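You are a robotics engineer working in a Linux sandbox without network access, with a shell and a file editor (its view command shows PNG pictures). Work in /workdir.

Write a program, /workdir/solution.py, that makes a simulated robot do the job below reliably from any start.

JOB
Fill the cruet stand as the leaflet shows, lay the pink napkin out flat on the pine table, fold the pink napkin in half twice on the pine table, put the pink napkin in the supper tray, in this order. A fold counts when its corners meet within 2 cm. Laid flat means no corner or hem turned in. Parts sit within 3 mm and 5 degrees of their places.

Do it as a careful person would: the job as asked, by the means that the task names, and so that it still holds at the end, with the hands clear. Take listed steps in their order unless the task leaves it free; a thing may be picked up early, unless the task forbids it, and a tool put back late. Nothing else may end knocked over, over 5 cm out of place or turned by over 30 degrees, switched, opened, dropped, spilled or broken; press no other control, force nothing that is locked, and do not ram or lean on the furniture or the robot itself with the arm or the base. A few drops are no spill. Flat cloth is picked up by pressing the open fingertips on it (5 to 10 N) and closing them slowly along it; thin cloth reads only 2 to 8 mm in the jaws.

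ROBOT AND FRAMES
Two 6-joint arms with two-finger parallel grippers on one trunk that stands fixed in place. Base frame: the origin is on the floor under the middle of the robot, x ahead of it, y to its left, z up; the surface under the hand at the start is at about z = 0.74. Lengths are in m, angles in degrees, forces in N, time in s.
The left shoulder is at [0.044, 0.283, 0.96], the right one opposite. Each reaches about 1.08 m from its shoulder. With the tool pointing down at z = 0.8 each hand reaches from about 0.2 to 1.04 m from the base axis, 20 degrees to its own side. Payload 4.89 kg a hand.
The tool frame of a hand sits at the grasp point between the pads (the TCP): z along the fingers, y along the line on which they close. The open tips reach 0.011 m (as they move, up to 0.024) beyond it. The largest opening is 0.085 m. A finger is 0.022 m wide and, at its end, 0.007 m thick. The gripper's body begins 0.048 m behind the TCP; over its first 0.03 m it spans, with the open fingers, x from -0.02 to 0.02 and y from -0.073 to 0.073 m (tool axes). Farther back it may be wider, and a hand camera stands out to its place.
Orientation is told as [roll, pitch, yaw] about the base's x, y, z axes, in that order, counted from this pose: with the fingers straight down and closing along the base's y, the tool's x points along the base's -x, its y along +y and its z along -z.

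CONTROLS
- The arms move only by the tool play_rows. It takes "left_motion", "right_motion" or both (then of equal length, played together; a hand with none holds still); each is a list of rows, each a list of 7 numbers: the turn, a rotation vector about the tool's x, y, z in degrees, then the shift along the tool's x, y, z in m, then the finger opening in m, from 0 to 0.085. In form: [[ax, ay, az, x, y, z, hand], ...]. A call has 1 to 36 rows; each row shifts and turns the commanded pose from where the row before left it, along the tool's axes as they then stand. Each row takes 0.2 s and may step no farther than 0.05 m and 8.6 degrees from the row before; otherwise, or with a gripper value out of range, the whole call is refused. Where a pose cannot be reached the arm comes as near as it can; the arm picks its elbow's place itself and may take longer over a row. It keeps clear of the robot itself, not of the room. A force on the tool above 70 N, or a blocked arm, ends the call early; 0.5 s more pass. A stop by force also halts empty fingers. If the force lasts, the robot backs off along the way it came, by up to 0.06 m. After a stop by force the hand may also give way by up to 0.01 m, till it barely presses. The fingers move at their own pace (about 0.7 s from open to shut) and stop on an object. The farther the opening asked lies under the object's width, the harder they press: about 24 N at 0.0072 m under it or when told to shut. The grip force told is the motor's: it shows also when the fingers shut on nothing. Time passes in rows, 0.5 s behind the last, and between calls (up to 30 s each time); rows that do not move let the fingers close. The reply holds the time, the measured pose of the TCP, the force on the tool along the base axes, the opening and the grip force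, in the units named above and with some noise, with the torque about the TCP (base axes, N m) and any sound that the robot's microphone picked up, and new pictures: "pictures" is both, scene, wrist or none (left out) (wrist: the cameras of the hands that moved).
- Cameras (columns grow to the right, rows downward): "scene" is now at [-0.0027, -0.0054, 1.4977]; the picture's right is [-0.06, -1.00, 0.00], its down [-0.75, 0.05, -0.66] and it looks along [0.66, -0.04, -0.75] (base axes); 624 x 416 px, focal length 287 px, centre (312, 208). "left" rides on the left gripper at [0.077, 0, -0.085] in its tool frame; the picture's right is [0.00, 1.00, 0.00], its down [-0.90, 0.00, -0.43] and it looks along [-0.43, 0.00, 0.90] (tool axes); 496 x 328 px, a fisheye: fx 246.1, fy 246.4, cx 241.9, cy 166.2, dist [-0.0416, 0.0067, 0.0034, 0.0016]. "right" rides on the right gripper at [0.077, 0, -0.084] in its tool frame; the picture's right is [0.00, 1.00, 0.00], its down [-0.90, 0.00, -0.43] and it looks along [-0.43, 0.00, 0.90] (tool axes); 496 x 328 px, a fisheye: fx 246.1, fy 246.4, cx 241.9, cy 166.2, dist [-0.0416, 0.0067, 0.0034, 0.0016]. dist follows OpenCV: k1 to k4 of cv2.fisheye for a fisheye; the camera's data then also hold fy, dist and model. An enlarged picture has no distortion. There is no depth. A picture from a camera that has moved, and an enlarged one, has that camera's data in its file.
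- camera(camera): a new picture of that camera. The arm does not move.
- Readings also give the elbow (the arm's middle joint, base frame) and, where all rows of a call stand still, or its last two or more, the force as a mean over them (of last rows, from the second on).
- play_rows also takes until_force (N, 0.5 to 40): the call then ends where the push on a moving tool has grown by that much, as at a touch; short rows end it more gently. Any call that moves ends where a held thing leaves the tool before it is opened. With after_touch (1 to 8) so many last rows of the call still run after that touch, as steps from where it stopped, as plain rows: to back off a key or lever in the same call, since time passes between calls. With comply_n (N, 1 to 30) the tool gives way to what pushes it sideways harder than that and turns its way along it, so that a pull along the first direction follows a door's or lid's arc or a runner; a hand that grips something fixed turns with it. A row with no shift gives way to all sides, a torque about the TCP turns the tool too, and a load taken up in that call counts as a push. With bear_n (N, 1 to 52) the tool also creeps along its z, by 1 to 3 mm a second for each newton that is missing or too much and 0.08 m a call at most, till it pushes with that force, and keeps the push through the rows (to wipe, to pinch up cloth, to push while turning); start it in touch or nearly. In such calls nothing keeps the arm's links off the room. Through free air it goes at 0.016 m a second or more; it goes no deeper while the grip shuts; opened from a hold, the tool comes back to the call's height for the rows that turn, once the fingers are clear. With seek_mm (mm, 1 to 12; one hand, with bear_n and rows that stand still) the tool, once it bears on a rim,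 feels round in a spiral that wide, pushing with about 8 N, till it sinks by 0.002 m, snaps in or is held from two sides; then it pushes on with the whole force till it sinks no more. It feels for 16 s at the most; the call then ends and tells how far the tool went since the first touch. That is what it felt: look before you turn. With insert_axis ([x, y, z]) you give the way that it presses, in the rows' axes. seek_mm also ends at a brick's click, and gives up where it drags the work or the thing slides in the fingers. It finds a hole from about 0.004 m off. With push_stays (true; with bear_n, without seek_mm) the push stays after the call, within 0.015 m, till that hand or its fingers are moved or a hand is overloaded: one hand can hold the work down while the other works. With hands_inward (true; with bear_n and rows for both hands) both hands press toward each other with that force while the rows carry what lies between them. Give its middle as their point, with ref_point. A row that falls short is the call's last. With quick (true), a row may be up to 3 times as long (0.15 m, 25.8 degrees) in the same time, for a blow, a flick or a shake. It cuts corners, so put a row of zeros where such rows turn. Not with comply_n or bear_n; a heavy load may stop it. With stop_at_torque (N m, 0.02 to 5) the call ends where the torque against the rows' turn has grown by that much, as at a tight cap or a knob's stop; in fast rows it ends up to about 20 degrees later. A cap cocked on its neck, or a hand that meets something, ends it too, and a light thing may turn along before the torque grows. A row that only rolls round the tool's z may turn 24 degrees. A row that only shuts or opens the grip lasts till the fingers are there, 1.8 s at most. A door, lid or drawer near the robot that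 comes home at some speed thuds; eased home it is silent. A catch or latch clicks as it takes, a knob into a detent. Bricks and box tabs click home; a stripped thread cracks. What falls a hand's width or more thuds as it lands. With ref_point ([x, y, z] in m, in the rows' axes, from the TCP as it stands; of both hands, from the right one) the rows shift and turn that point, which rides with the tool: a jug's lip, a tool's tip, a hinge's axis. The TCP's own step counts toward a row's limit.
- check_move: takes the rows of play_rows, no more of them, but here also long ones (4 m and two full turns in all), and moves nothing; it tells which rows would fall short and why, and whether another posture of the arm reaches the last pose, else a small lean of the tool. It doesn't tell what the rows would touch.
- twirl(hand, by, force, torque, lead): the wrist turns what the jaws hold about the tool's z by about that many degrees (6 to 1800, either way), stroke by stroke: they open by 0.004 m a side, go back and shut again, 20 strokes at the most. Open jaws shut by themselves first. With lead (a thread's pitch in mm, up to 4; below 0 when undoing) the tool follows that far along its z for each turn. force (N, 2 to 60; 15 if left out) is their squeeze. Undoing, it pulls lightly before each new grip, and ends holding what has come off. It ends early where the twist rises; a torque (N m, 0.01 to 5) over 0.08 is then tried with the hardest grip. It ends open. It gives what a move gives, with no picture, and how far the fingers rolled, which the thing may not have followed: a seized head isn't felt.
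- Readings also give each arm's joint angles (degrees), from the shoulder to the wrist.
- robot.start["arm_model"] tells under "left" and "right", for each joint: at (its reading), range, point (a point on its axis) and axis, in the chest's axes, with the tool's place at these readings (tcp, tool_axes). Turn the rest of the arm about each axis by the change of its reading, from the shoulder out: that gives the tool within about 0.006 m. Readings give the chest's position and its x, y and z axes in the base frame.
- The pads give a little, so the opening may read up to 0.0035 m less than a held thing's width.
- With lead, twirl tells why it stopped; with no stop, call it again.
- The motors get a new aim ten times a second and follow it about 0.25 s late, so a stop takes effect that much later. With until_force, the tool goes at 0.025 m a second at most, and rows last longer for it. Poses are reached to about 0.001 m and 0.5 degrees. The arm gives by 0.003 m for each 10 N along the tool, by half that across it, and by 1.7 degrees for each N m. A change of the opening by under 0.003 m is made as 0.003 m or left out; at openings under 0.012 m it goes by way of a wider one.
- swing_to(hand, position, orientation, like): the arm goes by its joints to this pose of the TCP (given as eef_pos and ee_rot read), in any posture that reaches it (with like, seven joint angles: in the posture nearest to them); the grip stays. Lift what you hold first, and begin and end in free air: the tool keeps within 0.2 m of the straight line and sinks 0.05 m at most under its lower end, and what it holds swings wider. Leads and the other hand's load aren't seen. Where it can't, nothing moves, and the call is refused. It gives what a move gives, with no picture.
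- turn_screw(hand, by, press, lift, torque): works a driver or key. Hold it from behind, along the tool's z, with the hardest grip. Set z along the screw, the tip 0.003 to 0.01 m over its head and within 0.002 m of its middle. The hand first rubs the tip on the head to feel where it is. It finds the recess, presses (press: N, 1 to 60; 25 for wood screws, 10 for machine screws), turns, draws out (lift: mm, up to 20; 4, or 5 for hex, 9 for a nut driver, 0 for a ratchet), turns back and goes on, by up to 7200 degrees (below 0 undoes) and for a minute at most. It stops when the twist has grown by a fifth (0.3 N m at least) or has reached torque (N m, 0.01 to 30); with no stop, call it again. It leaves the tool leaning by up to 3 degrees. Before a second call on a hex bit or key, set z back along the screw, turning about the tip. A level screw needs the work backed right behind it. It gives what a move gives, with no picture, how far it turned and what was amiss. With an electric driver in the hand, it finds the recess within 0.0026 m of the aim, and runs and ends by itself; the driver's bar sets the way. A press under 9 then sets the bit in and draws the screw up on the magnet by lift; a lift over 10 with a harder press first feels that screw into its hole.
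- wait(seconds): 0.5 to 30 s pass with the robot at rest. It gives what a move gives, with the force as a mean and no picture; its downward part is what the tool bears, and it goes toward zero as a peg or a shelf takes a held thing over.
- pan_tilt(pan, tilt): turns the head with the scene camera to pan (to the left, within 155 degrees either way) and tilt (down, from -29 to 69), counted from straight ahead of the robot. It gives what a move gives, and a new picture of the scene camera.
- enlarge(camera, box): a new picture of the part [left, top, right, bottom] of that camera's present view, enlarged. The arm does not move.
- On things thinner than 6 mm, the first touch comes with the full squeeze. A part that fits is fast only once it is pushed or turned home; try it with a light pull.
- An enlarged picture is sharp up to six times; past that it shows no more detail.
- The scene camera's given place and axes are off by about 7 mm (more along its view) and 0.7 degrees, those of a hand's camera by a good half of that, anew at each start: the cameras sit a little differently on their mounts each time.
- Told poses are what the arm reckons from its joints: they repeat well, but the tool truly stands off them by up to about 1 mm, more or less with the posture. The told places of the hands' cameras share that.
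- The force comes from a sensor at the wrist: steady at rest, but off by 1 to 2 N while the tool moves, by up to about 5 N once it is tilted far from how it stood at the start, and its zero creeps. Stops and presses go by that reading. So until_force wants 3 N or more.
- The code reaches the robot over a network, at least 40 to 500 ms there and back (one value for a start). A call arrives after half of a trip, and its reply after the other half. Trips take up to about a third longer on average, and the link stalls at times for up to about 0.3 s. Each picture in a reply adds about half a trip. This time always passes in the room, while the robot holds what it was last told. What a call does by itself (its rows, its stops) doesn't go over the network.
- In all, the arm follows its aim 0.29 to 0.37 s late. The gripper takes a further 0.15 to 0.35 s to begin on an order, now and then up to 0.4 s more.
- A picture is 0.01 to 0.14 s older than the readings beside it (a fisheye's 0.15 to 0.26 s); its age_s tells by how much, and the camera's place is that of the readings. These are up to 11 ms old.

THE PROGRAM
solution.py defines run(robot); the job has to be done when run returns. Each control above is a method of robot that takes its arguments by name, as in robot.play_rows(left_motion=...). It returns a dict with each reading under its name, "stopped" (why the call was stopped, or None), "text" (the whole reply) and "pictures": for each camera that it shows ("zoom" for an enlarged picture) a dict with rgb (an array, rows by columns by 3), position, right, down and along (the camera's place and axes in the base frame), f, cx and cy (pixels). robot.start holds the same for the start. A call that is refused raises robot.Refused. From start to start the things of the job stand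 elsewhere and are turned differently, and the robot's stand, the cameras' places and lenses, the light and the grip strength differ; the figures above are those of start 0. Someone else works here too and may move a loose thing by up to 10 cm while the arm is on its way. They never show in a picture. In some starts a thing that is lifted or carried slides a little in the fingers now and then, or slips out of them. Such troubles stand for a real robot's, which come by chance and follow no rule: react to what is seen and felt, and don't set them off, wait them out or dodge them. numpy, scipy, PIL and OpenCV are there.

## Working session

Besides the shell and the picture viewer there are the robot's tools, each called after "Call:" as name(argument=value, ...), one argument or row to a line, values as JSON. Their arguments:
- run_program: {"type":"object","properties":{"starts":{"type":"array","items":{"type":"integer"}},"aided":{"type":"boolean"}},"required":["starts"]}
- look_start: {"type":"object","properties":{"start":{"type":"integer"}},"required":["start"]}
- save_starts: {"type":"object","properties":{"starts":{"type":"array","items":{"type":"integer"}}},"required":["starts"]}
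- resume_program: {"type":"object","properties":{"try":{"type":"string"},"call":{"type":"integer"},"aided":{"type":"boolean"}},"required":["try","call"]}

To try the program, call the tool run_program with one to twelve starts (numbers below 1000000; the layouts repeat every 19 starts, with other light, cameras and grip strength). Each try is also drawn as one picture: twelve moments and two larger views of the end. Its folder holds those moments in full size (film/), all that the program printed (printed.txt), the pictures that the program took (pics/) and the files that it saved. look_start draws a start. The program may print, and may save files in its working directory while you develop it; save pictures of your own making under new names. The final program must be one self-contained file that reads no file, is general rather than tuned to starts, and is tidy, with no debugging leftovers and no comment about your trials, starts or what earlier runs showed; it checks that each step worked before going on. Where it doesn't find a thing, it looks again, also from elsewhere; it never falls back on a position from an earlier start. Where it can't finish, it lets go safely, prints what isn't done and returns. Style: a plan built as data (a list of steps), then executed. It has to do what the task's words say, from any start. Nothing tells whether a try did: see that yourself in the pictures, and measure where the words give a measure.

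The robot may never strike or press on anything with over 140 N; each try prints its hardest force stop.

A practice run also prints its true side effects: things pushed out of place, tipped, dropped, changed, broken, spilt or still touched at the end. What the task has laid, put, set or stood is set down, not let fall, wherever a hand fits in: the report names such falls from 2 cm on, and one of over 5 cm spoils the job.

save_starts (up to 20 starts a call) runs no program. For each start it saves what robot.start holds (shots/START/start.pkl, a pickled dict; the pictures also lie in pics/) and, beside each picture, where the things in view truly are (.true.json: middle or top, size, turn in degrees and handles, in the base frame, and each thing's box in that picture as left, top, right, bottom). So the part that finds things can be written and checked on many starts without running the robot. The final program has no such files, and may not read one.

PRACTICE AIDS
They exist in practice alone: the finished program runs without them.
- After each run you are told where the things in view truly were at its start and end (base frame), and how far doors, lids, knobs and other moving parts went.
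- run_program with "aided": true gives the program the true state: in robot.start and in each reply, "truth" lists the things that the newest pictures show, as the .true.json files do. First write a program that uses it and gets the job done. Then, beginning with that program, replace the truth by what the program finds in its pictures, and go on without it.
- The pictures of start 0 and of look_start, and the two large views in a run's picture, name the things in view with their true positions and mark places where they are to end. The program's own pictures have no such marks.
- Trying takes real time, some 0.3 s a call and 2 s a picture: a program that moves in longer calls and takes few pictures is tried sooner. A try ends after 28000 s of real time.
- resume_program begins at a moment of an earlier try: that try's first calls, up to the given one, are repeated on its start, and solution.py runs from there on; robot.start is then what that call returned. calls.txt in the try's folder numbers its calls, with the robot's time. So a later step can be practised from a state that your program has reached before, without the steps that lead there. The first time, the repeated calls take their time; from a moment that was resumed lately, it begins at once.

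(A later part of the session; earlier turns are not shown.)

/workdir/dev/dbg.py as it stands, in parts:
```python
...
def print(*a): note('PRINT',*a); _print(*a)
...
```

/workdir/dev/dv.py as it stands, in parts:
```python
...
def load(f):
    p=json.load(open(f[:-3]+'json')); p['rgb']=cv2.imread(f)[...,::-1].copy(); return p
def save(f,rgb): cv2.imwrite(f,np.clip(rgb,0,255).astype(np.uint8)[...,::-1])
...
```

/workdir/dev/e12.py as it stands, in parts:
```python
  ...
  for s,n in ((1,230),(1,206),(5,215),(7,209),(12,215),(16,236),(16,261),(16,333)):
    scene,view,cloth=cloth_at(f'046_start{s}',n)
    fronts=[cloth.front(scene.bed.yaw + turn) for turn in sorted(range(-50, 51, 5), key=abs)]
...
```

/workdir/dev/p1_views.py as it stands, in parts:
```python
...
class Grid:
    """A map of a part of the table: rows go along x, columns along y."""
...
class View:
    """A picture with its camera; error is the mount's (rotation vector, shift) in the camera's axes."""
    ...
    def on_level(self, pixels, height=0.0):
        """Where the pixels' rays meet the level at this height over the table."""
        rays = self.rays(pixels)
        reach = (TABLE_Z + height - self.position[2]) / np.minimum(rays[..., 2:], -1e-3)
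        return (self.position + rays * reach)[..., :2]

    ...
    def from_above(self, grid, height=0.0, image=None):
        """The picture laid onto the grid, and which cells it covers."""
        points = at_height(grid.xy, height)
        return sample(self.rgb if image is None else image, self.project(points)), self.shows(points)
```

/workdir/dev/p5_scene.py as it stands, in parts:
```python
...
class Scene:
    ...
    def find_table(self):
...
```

```bash
cd /workdir && sed -n 331,650p dev/p8*.py
```

```text
            + 0.6 * uncrossed + 0.4 * uncrossed * np.sign(depth.mean()) - 3 * max(-uncrossed - 0.1, 0.0))


def corners_on_table(scene, cloth):
    corners = [corner for corner in cloth.corners if scene.bed.to_local(corner.tip + 0.03 * corner.inward)[0] > -0.005]
    if len(corners) < 2:
        raise Trouble("the napkin shows no two corners")
    return corners


def pinch_pair(scene, cloth, left, right):
    """Pinch two corners, drawing the first one away if the other hand needs the room. Returns the axes for hanging."""
    rig = scene.rig
    way = -np.sign(hem_frame(left.tip, right.tip).to_local(cloth.centre)[0])
    outwards = {hand: unit([way, SIDE[hand]]) for hand in HANDS}
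    corners = {"left": left, "right": right}
    first, second = sorted(HANDS, key=lambda hand: -corners[hand].merit)
    axes = {first: pinch(scene, first, corners[first], outwards[first])}
    apart = corners[first].tip - corners[second].tip
    outward = heading(unit(apart) + [0, SIDE[first] * np.clip((0.26 - np.linalg.norm(apart)) / 0.06, 0.0, 1.0)])
    posts = scene.posts(cloth=False)

    def room(goal):
        pose = tips_at(goal, 0.035, axes[first])
        return min(0.015, room_left(hand_points(pose), posts), reach_to_spare(first, pose.position), scene.bed.to_local(goal)[0] - 0.03)

    def leaves_way_free(goal):
        return room(goal) > 0 and rig.reaches([{first: tips_at(goal, 0.035, axes[first]), second: pose} for pose in arrival])

    next_pinch, _ = pinch_pose(scene, second, corners[second], outwards[second], PINCHES[0][0])
    arrival = scene.routes({second: raised(next_pinch, 0.09)})[second] + [next_pinch]
    goals = sorted((corners[second].tip + max(HANDS_APART, np.linalg.norm(apart) - 0.04) * direction(outward + turn)
                    for turn in (0, 15, -15, 30, -30, 45, -45, 60, -60)), key=lambda goal: -room(goal))
    goal = next(filter(leaves_way_free, goals), goals[0])
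    note("  first hand to", goal, [distance(goal, other) for other in goals].index(0.0), room(goal))
    rig.go({first: [tips_at(goal, 0.035, axes[first])]}, speed=0.1)
    check_held(rig, [first])
    cloth = look_at_napkin(scene, cloth.centre, 0.22)
    others = [corner for corner in (cloth.corners if cloth else []) if distance(corner.tip + 0.03 * corner.inward, goal) > 0.15]
    corner = max(others, default=corners[second], key=lambda corner: corner.merit - 8 * distance(corner.tip, corners[second].tip))
    axes[second] = pinch(scene, second, corner, outwards[second])
    return axes


def hang_and_sweep(scene, axes, leans, opening):
    """Lift the napkin by two corners, draw the hem taut, and pull it onto the bed over the table's edge, which smooths it."""
    rig, bed = scene.rig, scene.bed
    tips = [rig.tips(hand) for hand in HANDS]
    hem = hem_frame(*tips)
    span = np.clip(distance(*tips) - 0.01, min(distance(*tips), 0.17), NAPKIN - 0.08)
    depth = float(np.clip(bed.to_local(hem.centre)[0], 0.04, 0.2))

    def poses(depth, height, lean=0.0):
        return {hand: posed(bed, [depth, span / 2 * SIDE[hand]], height, axes[hand], lean) for hand in HANDS}

    halfway = hem.towards(Frame(bed.to_base([depth, 0.0]), bed.yaw), 0.5)
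    turning = {hand: tips_at(halfway.to_base([0.0, span / 2 * SIDE[hand]]), 0.1, halfway_between(rig.aim[hand].axes, pose.axes))
               for hand, pose in poses(depth, 0.16).items()}
    rig.go(in_step([turning, poses(depth, 0.16), poses(0.06, HANG_HEIGHT)]), speed=0.18)
    check_held(rig, HANDS)
    span = NAPKIN
    rig.move(in_step([poses(0.06, HANG_HEIGHT)]), speed=0.01, until_force=3)
    span = distance(*map(rig.tips, HANDS)) - 0.005
    note("  taut", span)
    check_held(rig, HANDS)
    end = BED_DEPTH - BITE
    lean = steepest_lean(scene, lambda lean: poses(end, 0.016, lean), leans)
    rig.go(in_step([poses(0.06, HANG_HEIGHT), poses(-0.02, HANG_HEIGHT), poses(-0.02, 0.13)]), speed=0.18)
    rig.go(in_step([poses(0.05, 0.085), poses(0.13, 0.05, lean / 2), poses(end - 0.03, 0.03, lean), poses(end, 0.016, lean)]), speed=0.12)
    check_held(rig, HANDS)
    note("  lean", lean)
    rig.let_go(HANDS, opening)


def widest_front(scene, cloth):
    """The frame in the middle of the near side's widest stretch that two hands can take, and the span of that."""
    fronts = [cloth.front(scene.bed.yaw + turn) for turn in sorted(range(-50, 51, 5), key=abs)]
    front = max(fronts, key=lambda front: distance(*front) * (0.85 + 0.15 * direction(hem_frame(*front).yaw)[0]))
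    return hem_frame(*front), min(distance(*front), NAPKIN - 0.056)


def spread_by_front(scene, cloth, hem, span):
    slide_hem_over_edge(scene, cloth, hem, span - 0.012)
    hang_and_sweep(scene, scoop(scene, {hand: span / 2 * SIDE[hand] for hand in HANDS}), (40, 30, 20, 10), 0.02)


def spread_by_corners(scene, cloth, choice):
    pairs = sorted(itertools.permutations(corners_on_table(scene, cloth), 2), key=lambda pair: -pair_merit(cloth, *pair))
    note("  pair", pairs[choice % len(pairs)])
    hang_and_sweep(scene, pinch_pair(scene, cloth, *pairs[choice % len(pairs)]), (20, 10, 0), 0.05)


def shake_out(scene, cloth, choice):
    """Lift the napkin by the tip of a fold alone, so that its layers fall apart, and lay it down again."""
    rig = scene.rig
    corners = sorted(corners_on_table(scene, cloth), key=lambda corner: corner.merit + corner.inward @ unit(corner.tip - cloth.centre))
    corner = corners[choice % len(corners)]
    hand = HANDS[int(scene.bed.to_local(corner.tip)[1] < 0)]
    axes = pinch(scene, hand, corner, direction(scene.bed.yaw))
    rig.go({hand: [tips_at(cloth.centre, 0.2, axes), tips_at(scene.bed.to_base([0.06, 0.0]), 0.38, axes)]}, speed=0.18, rest=5)
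    check_held(rig, [hand])
    draw_onto_bed(scene, [hand])
    rig.let_go([hand], 0.05)


def spread_once(scene, cloth):
    """One round: by the near side if that lies open enough, else by two corners. What has failed or brought no gain is varied."""
    share, (hem, span) = cloth.area / NAPKIN ** 2, widest_front(scene, cloth)
    stuck, misses = share < scene.share_to_beat, scene.misses
    note("  front", hem, span, share, stuck, misses)
    scene.misses += 1
    if stuck and share < LAYERED:
        shake_out(scene, cloth, misses // 2)
        scene.share_to_beat = 0.0
    elif not stuck and span > (0.15 if share > 0.55 else 0.235) and misses % 3 < 2:
        spread_by_front(scene, cloth, hem, span)
        scene.share_to_beat = min(share + 0.02, NEARLY_FLAT)
    else:
        spread_by_corners(scene, cloth, misses // 3)
        scene.share_to_beat = min(share + 0.02, LAYERED)
    scene.misses, scene.hem_tried = 0, False


def spread_napkin(scene):
    """Spread the napkin round by round. A slight curl of a corner passes only once more rounds have not taken it out.

    A round also brings the far hem to the front, so one is made after a fold from the near hem has failed.
    """
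    play = 0.014
    for _ in range(9):
        cloth = find_napkin(scene)
        if cloth.is_folded(0, play) and not scene.hem_tried:
            return
        if cloth.is_folded(0, MOST_CURL):
            play = min(play + 0.003, MOST_CURL)
        spread_once(scene, cloth)
    raise Trouble("the napkin does not lie flat")


# ---------------------------------------------------------------- folding

PULL_BACK, MEETING, SPRING_BACK, MOST_BITE = 0.05, 0.009, 0.002, 0.039

# How the held end comes down on the other: how far short of its goal, how high, and what share of the last lean.
DESCENT = ((0.13, 0.12, 0.35), (0.063, 0.08, 0.8), (0.026, 0.04, 1.0))


def bite_of(scene, hand, stripe, layers):
    """How much of the napkin's end the fingers have taken, told by how far ahead of them its first stripe lies."""
    fingertips = Frame(scene.rig.tips(hand)[:2], scene.bed.yaw)
    return stripe - stripe_ahead(scene.rig.picture(hand), fingertips, 0.0025 * layers)


def fold_over(scene, width, lengths, stripe, layers):
    """Take the end that hangs over the edge and lay it on the far one.

    lengths are those of the left and right side; stripe is how far from that end the first stripe runs.
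    """
    rig, bed = scene.rig, scene.bed
    inset = 0.032 if layers == 1 else 0.018
    scene.share_to_beat, scene.hem_tried = LAYERED, True
    axes = scoop(scene, {hand: (width / 2 - inset) * SIDE[hand] for hand in HANDS}, inset=inset)
    bites = np.array([bite_of(scene, hand, stripe, layers) for hand in HANDS])
    note("  bites", bites, stripe)
    if bites.max() > MOST_BITE or max(map(rig.width, HANDS)) > 0.0023 + 0.0004 * layers:
        raise Spoilt("the napkin's end is doubled in the fingers")
    bites = np.maximum(bites, 0.015)
    across = np.array([bed.to_local(rig.tips(hand))[1] for hand in HANDS])
    outwards = inset * np.array([SIDE[hand] for hand in HANDS])
    far = np.column_stack([np.array(lengths) - bites - PULL_BACK, across + outwards])

    def poses(depths, height, lean, shift=0.0):
        return {hand: posed(bed, [depth, place + shift], height, axes[hand], lean) for hand, depth, place in zip(HANDS, depths, across)}

    def over_goal(short, height, lean):
        return poses(far[:, 0] - bites + SPRING_BACK - short, height, lean, np.mean(far[:, 1] - outwards - across))

    def far_corners():
        check_held(rig, HANDS)
        expected = [Corner(bed.to_base(place), -direction(bed.yaw + 45 * SIDE[hand]), 0.0) for hand, place in zip(HANDS, far)]
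        return np.array([bed.to_local((sight_corner(scene, hand, corner, 0.03) or corner).tip) for hand, corner in zip(HANDS, expected)])

    lean = steepest_lean(scene, lambda lean: over_goal(-0.01, 0.016, lean), (45, 38, 30, 20))
    rig.go(in_step([poses([-PULL_BACK] * 2, 0.03, 0), poses([0.0] * 2, 0.075, 0)]), speed=0.1)
    lead = np.zeros(2)
    for last_landing in (False, True):
        short, height, share = DESCENT[0]
        rig.go(in_step([over_goal(short, height, share * lean)]), speed=0.1, rest=2)
        far = far_corners()
        rig.go(in_step([over_goal(short - lead, height, share * lean) for short, height, share in DESCENT[1:]]
                       + [over_goal(0.0, 0.016, lean)]), speed=0.08, rest=2)
        gaps = np.maximum(far_corners()[:, 0] - far[:, 0], 0.0)
        note("  lean", lean, "gaps", gaps)
        gauge(scene, "landed")
        if last_landing or gaps.max() < MEETING:
            break
        lead += np.maximum(gaps - 0.001, 0.0)
        far[:, 0] += gaps
        rig.go(in_step([over_goal(short, height, share * lean) for short, height, share in DESCENT[:0:-1]]), speed=0.1)
    rig.let_go(HANDS, 0.016 + 0.004 * layers)
    cloth = check_folded(find_napkin(scene), layers)
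    note("  top stripe", cloth.first_stripe(2), stripe, mm(cloth.sides()), cloth.sides()[1::2].sum() - np.mean(lengths))
    if max(cloth.sides()[1::2].sum() - np.mean(lengths), abs(cloth.first_stripe(2) - stripe)) > 0.02:
        raise Spoilt("the corners of the fold do not meet")
    if any(map(cloth.is_creased_near, cloth.quad()[2:])):
        raise Spoilt("a corner of the fold is turned in")


def first_fold(scene):
    cloth = check_folded(find_napkin(scene), 0)
    width, right, _, left = cloth.sides()
    corners = cloth.quad_corners()[:2]
    slide_hem_over_edge(scene, cloth, hem_frame(*(corner.tip for corner in corners)), width - 0.07, list(zip(HANDS, corners)))
    fold_over(scene, width, (left, right), cloth.first_stripe(0), 1)


def second_fold(scene):
    """Turn the folded napkin till one end hangs over the edge, and fold that end over."""
    bed, cloth = scene.bed, check_folded(find_napkin(scene), 1)
    corners, tips, sides = cloth.quad_corners(), cloth.quad(), cloth.sides()
    half = max(sides[0] + sides[2], sides[1] + sides[3]) / 4
    if sides[0] > sides[1]:
        near, far = HANDS if bed.centre[1] > 0 else HANDS[::-1]
        along, stripe = SIDE[near] * (tips[1] + tips[2] - tips[0] - tips[3]), cloth.first_stripe(2 + SIDE[near])
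        marks = list(zip(HANDS, corners[:2]))
        scene.open_way = direction(bed.yaw + 45 * SIDE[near])
    else:
        near, far = HANDS
        along, stripe = tips[2] + tips[3] - tips[0] - tips[1], cloth.first_stripe(0)
        marks = [(near, corners[0]), (far, corners[2])]
    fingers = {near: ([0.04 - half, 0.0], tool_axes(0), 0.0), far: ([half - 0.04, 0.0], tool_axes(90 * SIDE[near]), 0.0)}
    slide_napkin(scene, cloth, fingers, Frame(tips.mean(0), heading(along)), Frame(bed.to_base([half - OVERHANG, 0.0]), bed.yaw), marks)
    gauge(scene, "turned")
    fold_over(scene, NAPKIN / 2, (2 * half, 2 * half), stripe, 2)


# ---------------------------------------------------------------- into the tray

CORNER_OVERHANG = 0.026

# How the napkin is laid down while it hangs from its open corner: the fingertips' place along
# the tray's diagonal, their height over its floor, and the hand's lean.
LAYING = ((0.15, 0.225, 0), (0.11, 0.18, -10), (0.04, 0.115, -25), (-0.03, 0.055, -40), (-0.075, 0.016, -40))


def turn_corner_to_edge(scene):
    """Slide the folded napkin till its four corners hang over the edge together. Returns their place along the edge."""
    bed, hand, cloth = scene.bed, tray_hand(scene), check_folded(see_napkin(scene), 2)
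    if scene.tray.holds(cloth.outline, TRAY_HALF).any():
        raise Spoilt("the napkin lies on the tray's rim")
    centre, tip = cloth.quad().mean(0), max(cloth.quad(), key=scene.open_way.dot)
    half = distance(centre, tip)
    posts = np.vstack([scene.posts(cloth=False), tray_posts(scene.tray_home or scene.tray)])

    def room(across):
        berth = ring(at_height(bed.to_base([half - CORNER_OVERHANG, across]), 0.0), half, np.arange(-90, 91, 10))[0]
        return min(room_left(berth, posts), 0.03) + 0.01 * across * SIDE[hand]

    start = Frame(centre, heading(centre - tip))
    across = max(SIDE[hand] * np.arange(-0.1, 0.041, 0.01), key=room)
    goal = Frame(bed.to_base([half - CORNER_OVERHANG, across]), bed.yaw)
    depth, place = bed.to_local(tip)
    note("  corner", depth, place, across, room(across))
    if abs(depth + CORNER_OVERHANG) < 0.006 and start.is_near(goal, 0.03, 12):
        return place
    slide_napkin(scene, cloth, {hand: ([0.0, 0.0], tool_axes(-45 * np.sign(start.yaw)), WIDE_OPEN)}, start, goal, level=0.004)
    scene.open_way = -direction(bed.yaw)
    gauge(scene, "slid")
    return across


def laying_path(scene, hand, axes):
    """The poses that lay the hanging napkin square into the tray, along the diagonal that the arm reaches best."""
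    posts = scene.posts(cloth=False)

    def path(turn, least_lean):
        diagonal = Frame(scene.tray.centre, wrap(scene.tray.yaw, 90) + turn)
        return [posed(diagonal, [along, 0.0], TRAY_FLOOR + height, axes, min(lean, least_lean)) for along, height, lean in LAYING]

    def merit(poses):
        return min(0.008, *(min(reach_to_spare(hand, pose.position, pose.axes), room_left(hand_points(pose), posts)) for pose in poses))

    return max((path(turn * SIDE[hand], least_lean) for least_lean in (0, -12, -25) for turn in (45, -45)), key=merit)


def lies_in_tray(scene):
    scene.look_over("stand", "tray")
    cloth = look_at_napkin(scene, scene.tray.centre)
    note("  in tray", cloth and (mm(scene.tray.to_local(cloth.centre)), mm(TRAY_HALF - np.abs(scene.tray.to_local(cloth.outline)).max(0))))
    return cloth is not None and cloth.is_folded(2, 0.024) and scene.tray.holds(cloth.outline, TRAY_HALF + 0.005).all()


def put_in_tray(scene):
    """Take the folded napkin by all four corners, and lay it into the tray."""
    if lies_in_tray(scene):
        return
    rig, bed, hand = scene.rig, scene.bed, tray_hand(scene)
    place = turn_corner_to_edge(scene)
    axes = scoop(scene, {hand: place}, leans=(-40, -35, -30))[hand]
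    rig.go({hand: [posed(bed, [0.0, place], 0.06, axes, -20), posed(bed, [0.08, place], 0.23, axes)]}, speed=0.12)
    for _ in range(3):
        check_held(rig, [hand])
        path = laying_path(scene, hand, axes)
        rig.go({hand: path[:1]}, speed=0.15, rest=3)
        if not tray_has_moved(scene):
            break
    check_held(rig, [hand])
    gauge(scene, "hanging")
    rig.go({hand: path[1:]}, speed=0.07, rest=1)
    gauge(scene, "laid")
    rig.let_go([hand], 0.028)
    if not lies_in_tray(scene):
        raise Spoilt("the napkin does not lie folded in the tray")
```

View /workdir/runs/065_start202/film.png

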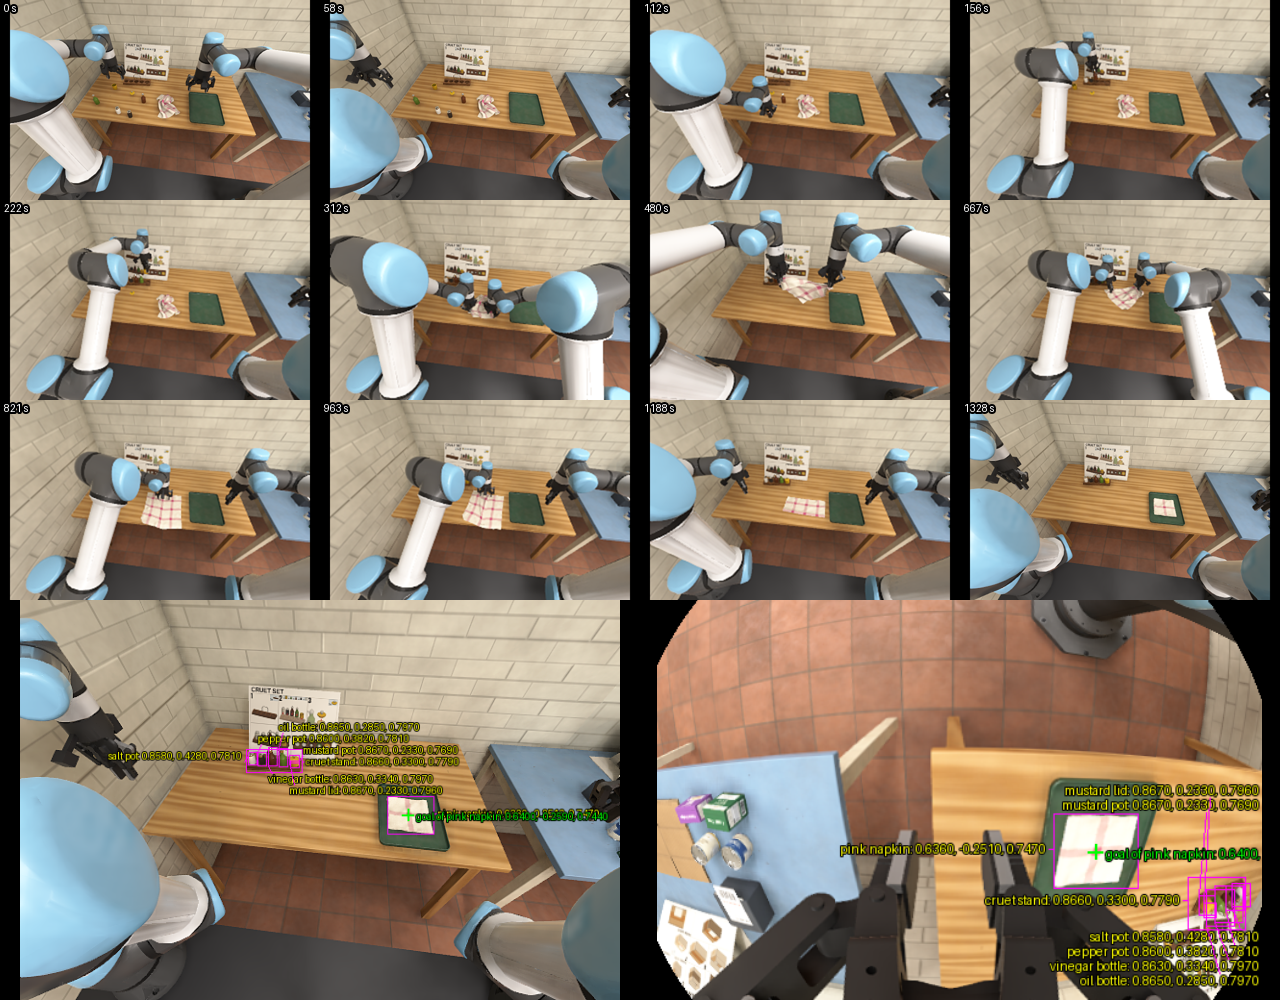

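```bash
cd /workdir && cat dev/p1*.py | sed -n 1,165p; ls runs/065_start203/pics | head -80 | tr '\n' ' '; ls shots | tr '\n' ' '
```

```text
"""Fill the cruet stand, then spread the napkin, fold it twice and put it in the tray.

The job is the list PLAN at the end of this file. Lengths are in m, angles in degrees and
forces in N, all in the robot's base frame unless a name says otherwise.
"""
import itertools
from collections import Counter, namedtuple

import cv2
import numpy as np
from scipy import ndimage
from scipy.optimize import least_squares
from scipy.spatial.transform import Rotation

TABLE_Z = 0.74
HANDS = ("left", "right")
SIDE = {"left": 1, "right": -1}


# ---------------------------------------------------------------- geometry

def unit(vector):
    vector = np.asarray(vector, float)
    return vector / max(np.linalg.norm(vector), 1e-12)


def distance(a, b):
    return float(np.linalg.norm(np.subtract(a, b)))


def heading(vector):
    return float(np.degrees(np.arctan2(vector[1], vector[0])))


def direction(angle):
    return np.array([np.cos(np.radians(angle)), np.sin(np.radians(angle))])


def left_of(vector):
    return np.array([-vector[1], vector[0]])


def wrap(angle, period=360.0):
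    return (angle + period / 2) % period - period / 2


def at_height(xy, height):
    """The point (or points) at this height over the table."""
    xy = np.asarray(xy, float)[..., :2]
    return np.concatenate([xy, np.broadcast_to(TABLE_Z + np.asarray(height), xy.shape[:-1])[..., None]], -1)


def box_corners(x, y, z):
    return np.array(list(itertools.product(x, y, z)), float)


def turn_about(axis, angle):
    return Rotation.from_rotvec(unit(axis) * angle, degrees=True).as_matrix()


def halfway_between(first, second):
    return first @ Rotation.from_rotvec(Rotation.from_matrix(first.T @ second).as_rotvec() / 2).as_matrix()


def tool_axes(yaw=0.0, pitch=0.0, roll=0.0):
    """The tool's axes as columns; all zero is fingers down, closing along y."""
    return Rotation.from_euler("xyz", [roll, pitch, yaw], degrees=True).as_matrix() @ np.diag([-1.0, 1.0, -1.0])


def disc(radius):
    size = 2 * max(int(round(radius)), 0) + 1
    return cv2.getStructuringElement(cv2.MORPH_ELLIPSE, (size, size))


def morph(mask, operation, radius):
    return cv2.morphologyEx(mask.astype(np.uint8), operation, disc(radius)) > 0


def sample(image, pixels, outside=0):
    """The image's values at pixels (column, row) of any shape."""
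    pixels = np.asarray(pixels, np.float32)
    flat = pixels.reshape(-1, 2)
    padded = np.concatenate([flat, np.zeros((-len(flat) % 1024, 2), np.float32)]).reshape(-1, 1024, 2)
    values = cv2.remap(image, padded, None, cv2.INTER_LINEAR, borderValue=(outside,) * 4)
    return values.reshape(-1, *image.shape[2:])[:len(flat)].reshape(*pixels.shape[:-1], *image.shape[2:])


class Grid:
    """A map of a part of the table: rows go along x, columns along y."""

    def __init__(self, low, high, cell):
        self.low, self.cell = np.asarray(low, float), cell
        self.shape = tuple(np.ceil((np.asarray(high) - self.low) / cell).astype(int))
        self.xy = self.low + np.moveaxis(np.indices(self.shape), 0, -1) * cell

    @classmethod
    def around(cls, centre, reach, cell):
        return cls(np.subtract(centre[:2], reach), np.add(centre[:2], reach), cell)

    @classmethod
    def over(cls, places, cell, border=0.0):
        return cls(places.min(0) - border, places.max(0) + border, cell)

    def pixels(self, xy):
        return ((np.asarray(xy)[..., :2] - self.low) / self.cell)[..., ::-1]

    def places(self, pixels):
        return self.low + np.asarray(pixels, float)[..., ::-1] * self.cell

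    def polygon(self, corners):
        mask = np.zeros(self.shape, np.uint8)
        cv2.fillPoly(mask, [np.round(self.pixels(corners) * 16).astype(np.int32)], 1, shift=4)
        return mask > 0


class View:
    """A picture with its camera; error is the mount's (rotation vector, shift) in the camera's axes."""

    def __init__(self, picture, error=np.zeros(6)):
        self.picture = picture
        self.rgb = np.asarray(picture["rgb"], np.float32)
        told = Rotation.from_matrix(np.column_stack([picture[k] for k in ("right", "down", "along")])).as_matrix()
        self.axes = told @ Rotation.from_rotvec(error[:3]).as_matrix()
        self.position = np.asarray(picture["position"], float) + told @ error[3:]
        self.focal = np.array([picture["f"], picture.get("fy") or picture["f"]], float)
        self.centre = np.array([picture["cx"], picture["cy"]], float) - 0.5
        self.fisheye = picture["dist"] if picture.get("model") == "fisheye" else None
        self.size = np.array(self.rgb.shape[1::-1])

    def _bend(self, angle):
        return angle * (1 + sum(k * angle ** (2 * i + 2) for i, k in enumerate(self.fisheye)))

    def project(self, points):
        local = (np.asarray(points, float) - self.position) @ self.axes
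        if self.fisheye is None:
            return self.centre + self.focal * local[..., :2] / np.maximum(local[..., 2:], 1e-4)
        aside = np.maximum(np.linalg.norm(local[..., :2], axis=-1, keepdims=True), 1e-9)
        angle = np.arctan2(aside, local[..., 2:])
        return self.centre + self.focal * local[..., :2] / aside * self._bend(angle)

    def rays(self, pixels):
        flat = (np.asarray(pixels, float) - self.centre) / self.focal
        if self.fisheye is not None:
            bent = np.maximum(np.linalg.norm(flat, axis=-1, keepdims=True), 1e-9)
            angles = np.linspace(0, 1.5, 600)
            flat = flat / bent * np.tan(np.interp(bent, self._bend(angles), angles))
        return np.concatenate([flat, np.ones_like(flat[..., :1])], -1) @ self.axes.T

    def on_level(self, pixels, height=0.0):
        """Where the pixels' rays meet the level at this height over the table."""
        rays = self.rays(pixels)
        reach = (TABLE_Z + height - self.position[2]) / np.minimum(rays[..., 2:], -1e-3)
        return (self.position + rays * reach)[..., :2]

    def shows(self, points, margin=2):
        pixels = self.project(points)
        inside = np.all((pixels >= margin) & (pixels <= self.size - 1 - margin), -1)
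        if self.fisheye is not None:
            inside &= np.linalg.norm((pixels - self.centre) / self.focal, axis=-1) < 0.95
        return inside

    def from_above(self, grid, height=0.0, image=None):
        """The picture laid onto the grid, and which cells it covers."""
        points = at_height(grid.xy, height)
        return sample(self.rgb if image is None else image, self.project(points)), self.shows(points)
000_left.json 000_left.png 000_right.json 000_right.png 000_scene.json 000_scene.png 004_scene.json 004_scene.png 006_left.json 006_left.png 007_right.json 007_right.png 010_left.json 010_left.png 011_right.json 011_right.png 013_left.json 013_left.png 014_right.json 014_right.png 017_left.json 017_left.png 018_right.json 018_right.png 022_zoom.json 022_zoom.png 023_zoom.json 023_zoom.png 024_zoom.json 024_zoom.png 025_scene.json 025_scene.png 026_zoom.json 026_zoom.png 027_zoom.json 027_zoom.png 028_zoom.json 028_zoom.png 031_zoom.json 031_zoom.png 038_zoom.json 038_zoom.png 042_zoom.json 042_zoom.png 046_zoom.json 046_zoom.png 058_zoom.json 058_zoom.png 060_zoom.json 060_zoom.png 068_zoom.json 068_zoom.png 072_zoom.json 072_zoom.png 076_zoom.json 076_zoom.png 086_zoom.json 086_zoom.png 088_zoom.json 088_zoom.png 095_zoom.json 095_zoom.png 099_zoom.json 099_zoom.png 103_zoom.json 103_zoom.png 112_zoom.json 112_zoom.png 115_zoom.json 115_zoom.png 121_zoom.json 121_zoom.png 128_zoom.json 128_zoom.png 129_zoom.json 129_zoom.png 130_zoom.json 130_zoom.png 133_zoom.json 133_zoom.png 0 1 10 11 12 13 14 15 16 17 18 2 3 4 5 6 7 8 9 
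```

```bash
cd /workdir && cat dev/ds.py; cat dev/xr.py; cat dev/x16.py; cat dev/mk.sh; cat dev/mkstate.py
```

```text
exec(open('/workdir/dev/dv.py').read())
def triplets(run):
    fs=sorted(glob.glob(f'/workdir/runs/{run}/pics/*_zoom.png')); out=[]
    num=lambda f:int(os.path.basename(f).split('_')[0])
    js=[json.load(open(f[:-3]+'json')) for f in fs]
    i=0
    while i+2<len(fs):
        if num(fs[i+2])-num(fs[i])==2 and all(j['position'][2]>1.4 for j in js[i:i+3]) and js[i]['cx']>js[i+1]['cx']>js[i+2]['cx'] and js[i]['cx']>500 and js[i+2]['cx']<150:
            out.append(fs[i:i+3]); i+=3
        else: i+=1
    return out
class FakeRig:
    def __init__(s,errors,pic): s.errors=errors; s.pic=pic
    def camera_now(s,c): return View(s.pic,s.errors['scene'])
def offline(run,k):
    st=pickle.load(open(f'/workdir/runs/{run}/state.pkl','rb'))
    pics=[load(f) for f in triplets(run)[k]]
    scene=Scene(FakeRig(st['errors'],pics[1])); scene.table=Frame(*st['table'])
    c=scene.table.corners(TABLE_HALF); scene.grid=Grid(c.min(0),c.max(0),0.004)
    return scene,Sight([View(p,st['errors']['scene']) for p in pics]),st
def zoom_of(run,n):
    ns=[int(l.split()[0]) for l in open(f'/workdir/runs/{run}/moves.txt') if ' enlarge ' in l and l[0].isdigit()]
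    fs=sorted(glob.glob(f'/workdir/runs/{run}/pics/*_zoom.png'))
    return fs[ns.index(n)] if n in ns and len(fs)==len(ns) else None
def picture_of(run,n):
    calls=[l.split() for l in open(f'/workdir/runs/{run}/moves.txt') if l[0].isdigit() and ' camera camera=' in l]
    cam=[c[3][7:] for c in calls if int(c[0])==n][0]
    ns=[int(c[0]) for c in calls if c[3][7:]==cam]
    fs=sorted(glob.glob(f'/workdir/runs/{run}/pics/*_{cam}.png'))
    return cam,fs[ns.index(n)-len(ns)]
def resumed(robot,base):
    rig=Rig.__new__(Rig); rig.robot=robot; rig.reading=robot.start
    st=_p.load(open(f'/workdir/runs/{base}/state.pkl','rb')); rig.errors=st['errors']
    robot.start=dict(_p.load(open('/workdir/shots/%d/start.pkl'%(START%19),'rb')))
    rig.reading=robot.wait(seconds=0.5); robot.start.update({k:v for k,v in rig.reading.items() if k!='pictures'})
    robot.start['pictures']={c:robot.camera(camera=c)['pictures'][c] for c in ('scene','left','right')}
    rig.aim={h:rig.pose(h) for h in HANDS}; rig.lens=dict(robot.start['pictures'])
    scene=Scene(rig); scene.table=Frame(*st['table']); scene.wood=st['wood']
    for k in ('leaflet','tray','stand','bed'): setattr(scene,k,st[k] and Frame(*st[k]))
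    scene.seated=list(st['seated']); scene.open_way=st.get('open_way')
    c=scene.table.corners(TABLE_HALF); scene.grid=Grid(c.min(0),c.max(0),0.004)
    return scene
def from_step(scene,words,instead=None):
    global FRESH_START
    k=[s.words for s in PLAN].index(words); state={'skip':True}
    def wrap_(i,s):
        def act(scene,*a):
            if i<k and state['skip']: return
            first=state['skip']; state['skip']=False
            (instead if first and instead else s.action)(scene,*a)
        return s._replace(action=act)
    plan=[wrap_(i,s) for i,s in enumerate(PLAN)]
    FRESH_START=plan[PLAN.index(FRESH_START)]
    print('undone',[s.words for s in carry_out(scene,plan)]); free_hands(scene)
def _run(robot):
    scene=resumed(robot,'062_start200'); rig=scene.rig
    scene.tray_home=scene.tray; scene.tray=Frame(np.array([0.735,-0.452]),20.0); scene.bed=choose_bed(scene)[0]; note('bed',scene.bed)
    rig.aim['left']=rig.aim['left']._replace(opening=0.0)
    corner=Corner(np.array([0.634,-0.269]),unit([-1,0.8]),0.3)
    _r=rig.reaches
    def reaches(steps):
        t=rig.robot.check_move(**rig._motions(steps))['text']; note('  check',t[:200]); return 'every row is in reach' in t
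    rig.reaches=reaches
    del PLAN[9:]
    from_step(scene,'lay the napkin out flat',lambda scene: pinch(scene,'right',corner,unit([1,-1])))
#!/bin/sh
cd /workdir; cat dev/p[0-9]_*.py dev/dbg.py "$@" > solution.py; python3 -c "import ast;ast.parse(open('/workdir/solution.py').read())"
exec(open('/workdir/dev/ds.py').read())
def note(*a): pass
run=sys.argv[1]; d=f'/workdir/runs/{run}/pics'
q={c:[f for f in sorted(glob.glob(f'{d}/*_{c}.png')) if not os.path.basename(f).startswith('000')] for c in ('scene','left','right','zoom')}
class R:
    errors={c:np.zeros(6) for c in HANDS+('scene',)}
    def picture(s,c): s.last=load(q[c].pop(0)); s.scene=s.last if c=='scene' else s.scene; return View(s.last,s.errors[c])
    def close_up(s,c,p): return View(load(q['zoom'].pop(0)),s.errors[c])
    def camera_now(s,c): return View(s.scene,s.errors[c])
    def turn_head(s,*a): q['scene'].pop(0)
Scene.travel=Scene.park=lambda *a,**k:None
s=Scene(R()); survey(s); s.seated=list(PARTS)[:int(sys.argv[2]) if len(sys.argv)>2 else 6]; s.loose={k:v for k,v in s.loose.items() if k not in s.seated}
pickle.dump(dict(errors=s.rig.errors,table=tuple(s.table),wood=s.wood,**{k:getattr(s,k) and tuple(getattr(s,k)) for k in ('leaflet','tray','stand','bed','tray_home')},seated=s.seated,open_way=None,loose={}),open(f'/workdir/runs/{run}/state.pkl','wb'))
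print(s.table,s.stand,s.tray,s.leaflet)
```

```bash
cd /workdir && cat dev/dv.py | head -30; grep -n "TABLE_HALF *=" dev/p*.py; python3 - <<'E'
import cv2,glob
ims=[cv2.resize(cv2.imread(f),None,fx=2,fy=2,interpolation=cv2.INTER_CUBIC) for f in ['runs/065_start203/pics/004_scene.png']]
cv2.imwrite('tmp/m.png',ims[0])
E
python3 -c "
import pickle
s=pickle.load(open('/workdir/shots/13/start.pkl','rb'))
import pprint; pprint.pprint(s['arm_model']['left'])"
```

```text
import sys,glob,json,time,os,pickle
for f in sorted(glob.glob('/workdir/dev/p[0-9]_*.py')): exec(compile(open(f).read(),f,'exec'))
np.set_printoptions(precision=4,suppress=True,linewidth=160)
def load(f):
    p=json.load(open(f[:-3]+'json')); p['rgb']=cv2.imread(f)[...,::-1].copy(); return p
def save(f,rgb): cv2.imwrite(f,np.clip(rgb,0,255).astype(np.uint8)[...,::-1])
def things(f):
    t=json.load(open(f)); t=t['things'] if isinstance(t,dict) else t
    d={}
    for x in t: d.setdefault(x['name'],{}).update(x)
    return d
def note(*a): print(*a)
def keep(name,rgb): save(f'/workdir/tmp/{name}.png',rgb)
def draw_cloth(view,c,extra=()):
    im=np.ascontiguousarray(view.from_above(c.grid,0.002)[0]); px=lambda p:tuple(np.round(c.grid.pixels(p)).astype(int))
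    for p in c.outline[::4]: cv2.circle(im,px(p),0,(0,0,255),-1)
    for k in c.corners: cv2.line(im,px(k.tip),px(k.tip+0.02*k.inward),(0,120,0),1)
    for p in extra: cv2.circle(im,px(np.array(p)),3,(255,0,0),1)
    im=np.ascontiguousarray(im[::-1,::-1]); H,W=im.shape[:2]
    for k in c.corners: x,y=px(k.tip-0.012*k.inward); cv2.putText(im,f'{k.merit:.2f}',(W-x-15,H-y+4),0,0.45,(0,0,0),1,cv2.LINE_AA)
    return im
def mm(v): return np.round(np.asarray(v)*1000).astype(int).tolist()
dev/p4_find.py:45:TABLE_HALF = np.array([0.35, 0.65])
{'at': [-5.29, 8.13, 0.0, 89.62, 97.76, 89.96, -5.3],
 'axis': [[0.0, 0.0, -1.0],
          [-0.0922, 0.9957, 0.0],
          [0.0, 0.0, 0.0],
          [-0.0922, 0.9957, 0.0],
          [0.0922, -0.9957, 0.0],
          [0.9957, 0.0922, 0.0002],
          [-0.0003, 0.0006, 1.0]],
 'point': [[0.06, 0.42, 0.0],
           [0.0727, 0.2826, 0.0],
           [0.0727, 0.2826, 0.0],
           [0.1205, 0.4186, 0.4207],
           [0.5073, 0.4544, 0.3679],
           [0.519, 0.3279, 0.3679],
           [0.6186, 0.3371, 0.2679]],
 'range': [[-170.0, 170.0],
           [-95.0, 112.0],
           [0.0, 0.0],
           [2.0, 164.0],
           [-66.0, 273.0],
           [-170.0, 170.0],
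           [-175.0, 175.0]],
 'slides': [False, False, False, False, False, False, False],
 'tcp': [0.6186, 0.337, 0.1258],
 'tool_axes': [[-1.0, 0.0001, -0.0003],
               [0.0001, 1.0, -0.0006],
               [0.0003, -0.0006, -1.0]]}
```

View /workdir/tmp/m.png

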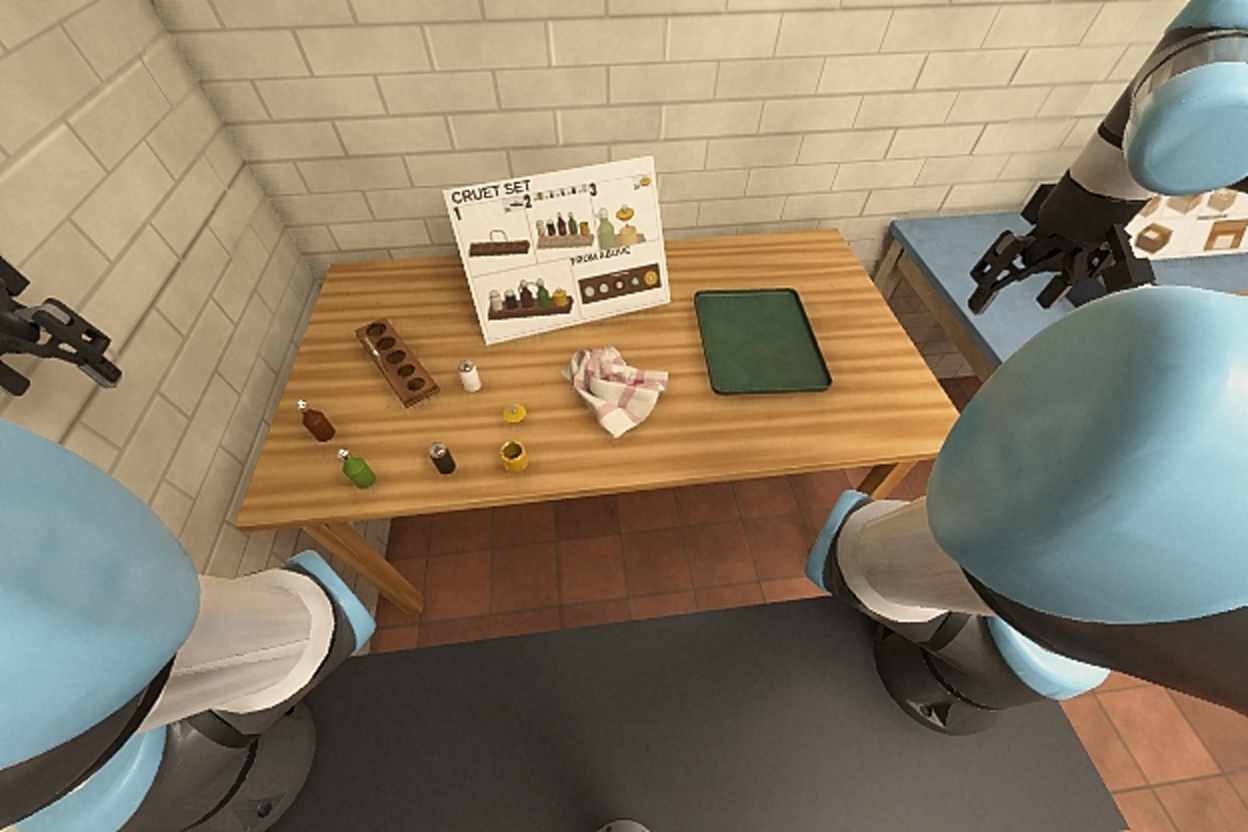

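```bash
cd /workdir && cat > /tmp/w.py <<'E'
exec(open('/workdir/dev/ds.py').read())
v=View(load('runs/065_start203/pics/004_scene.png'))
for px in [(391,522),(385,570),(375,620),(366,652)]:
    print(px, v.on_level(np.array(px)/2-0.25,-0.74))
for px in [(235,526),(331,265)]: print('table',v.on_level(np.array(px)/2-0.25,0))
ims=[]
for s in range(190,214):
    run=('062' if s<202 else '065')+f'_start{s}'
    f=sorted(glob.glob(f'runs/{run}/pics/*_scene.png'))[1]
    v=View(load(f)); t=find_table(v)
    g=Grid((0.2,0.2),(1.3,1.3),0.005)
    im,ok=v.from_above(g,-0.74); im=np.ascontiguousarray(im[::-1,::-1])
    y=t.centre[1]+0.65
    for d,c in ((0,(0,255,0)),(0.1,(255,0,0))):
        col=int(round((1.3-(y+d))/0.005))-1
        im[::4,col]=c
    cv2.putText(im,f'{s} {t.centre[1]:.2f}',(5,15),0,0.5,(0,0,255),1)
    ims.append(im[:220,:220])
save('tmp/m.png',np.vstack([np.hstack(ims[i:i+6]) for i in range(0,24,6)]))
E
python3 /tmp/w.py
```

```text
(391, 522) [0.7701 0.642 ]
(385, 570) [0.6116 0.6371]
(375, 620) [0.4664 0.6432]
(366, 652) [0.3828 0.6539]
table [0.4096 0.5668]
table [1.0926 0.5609]
```

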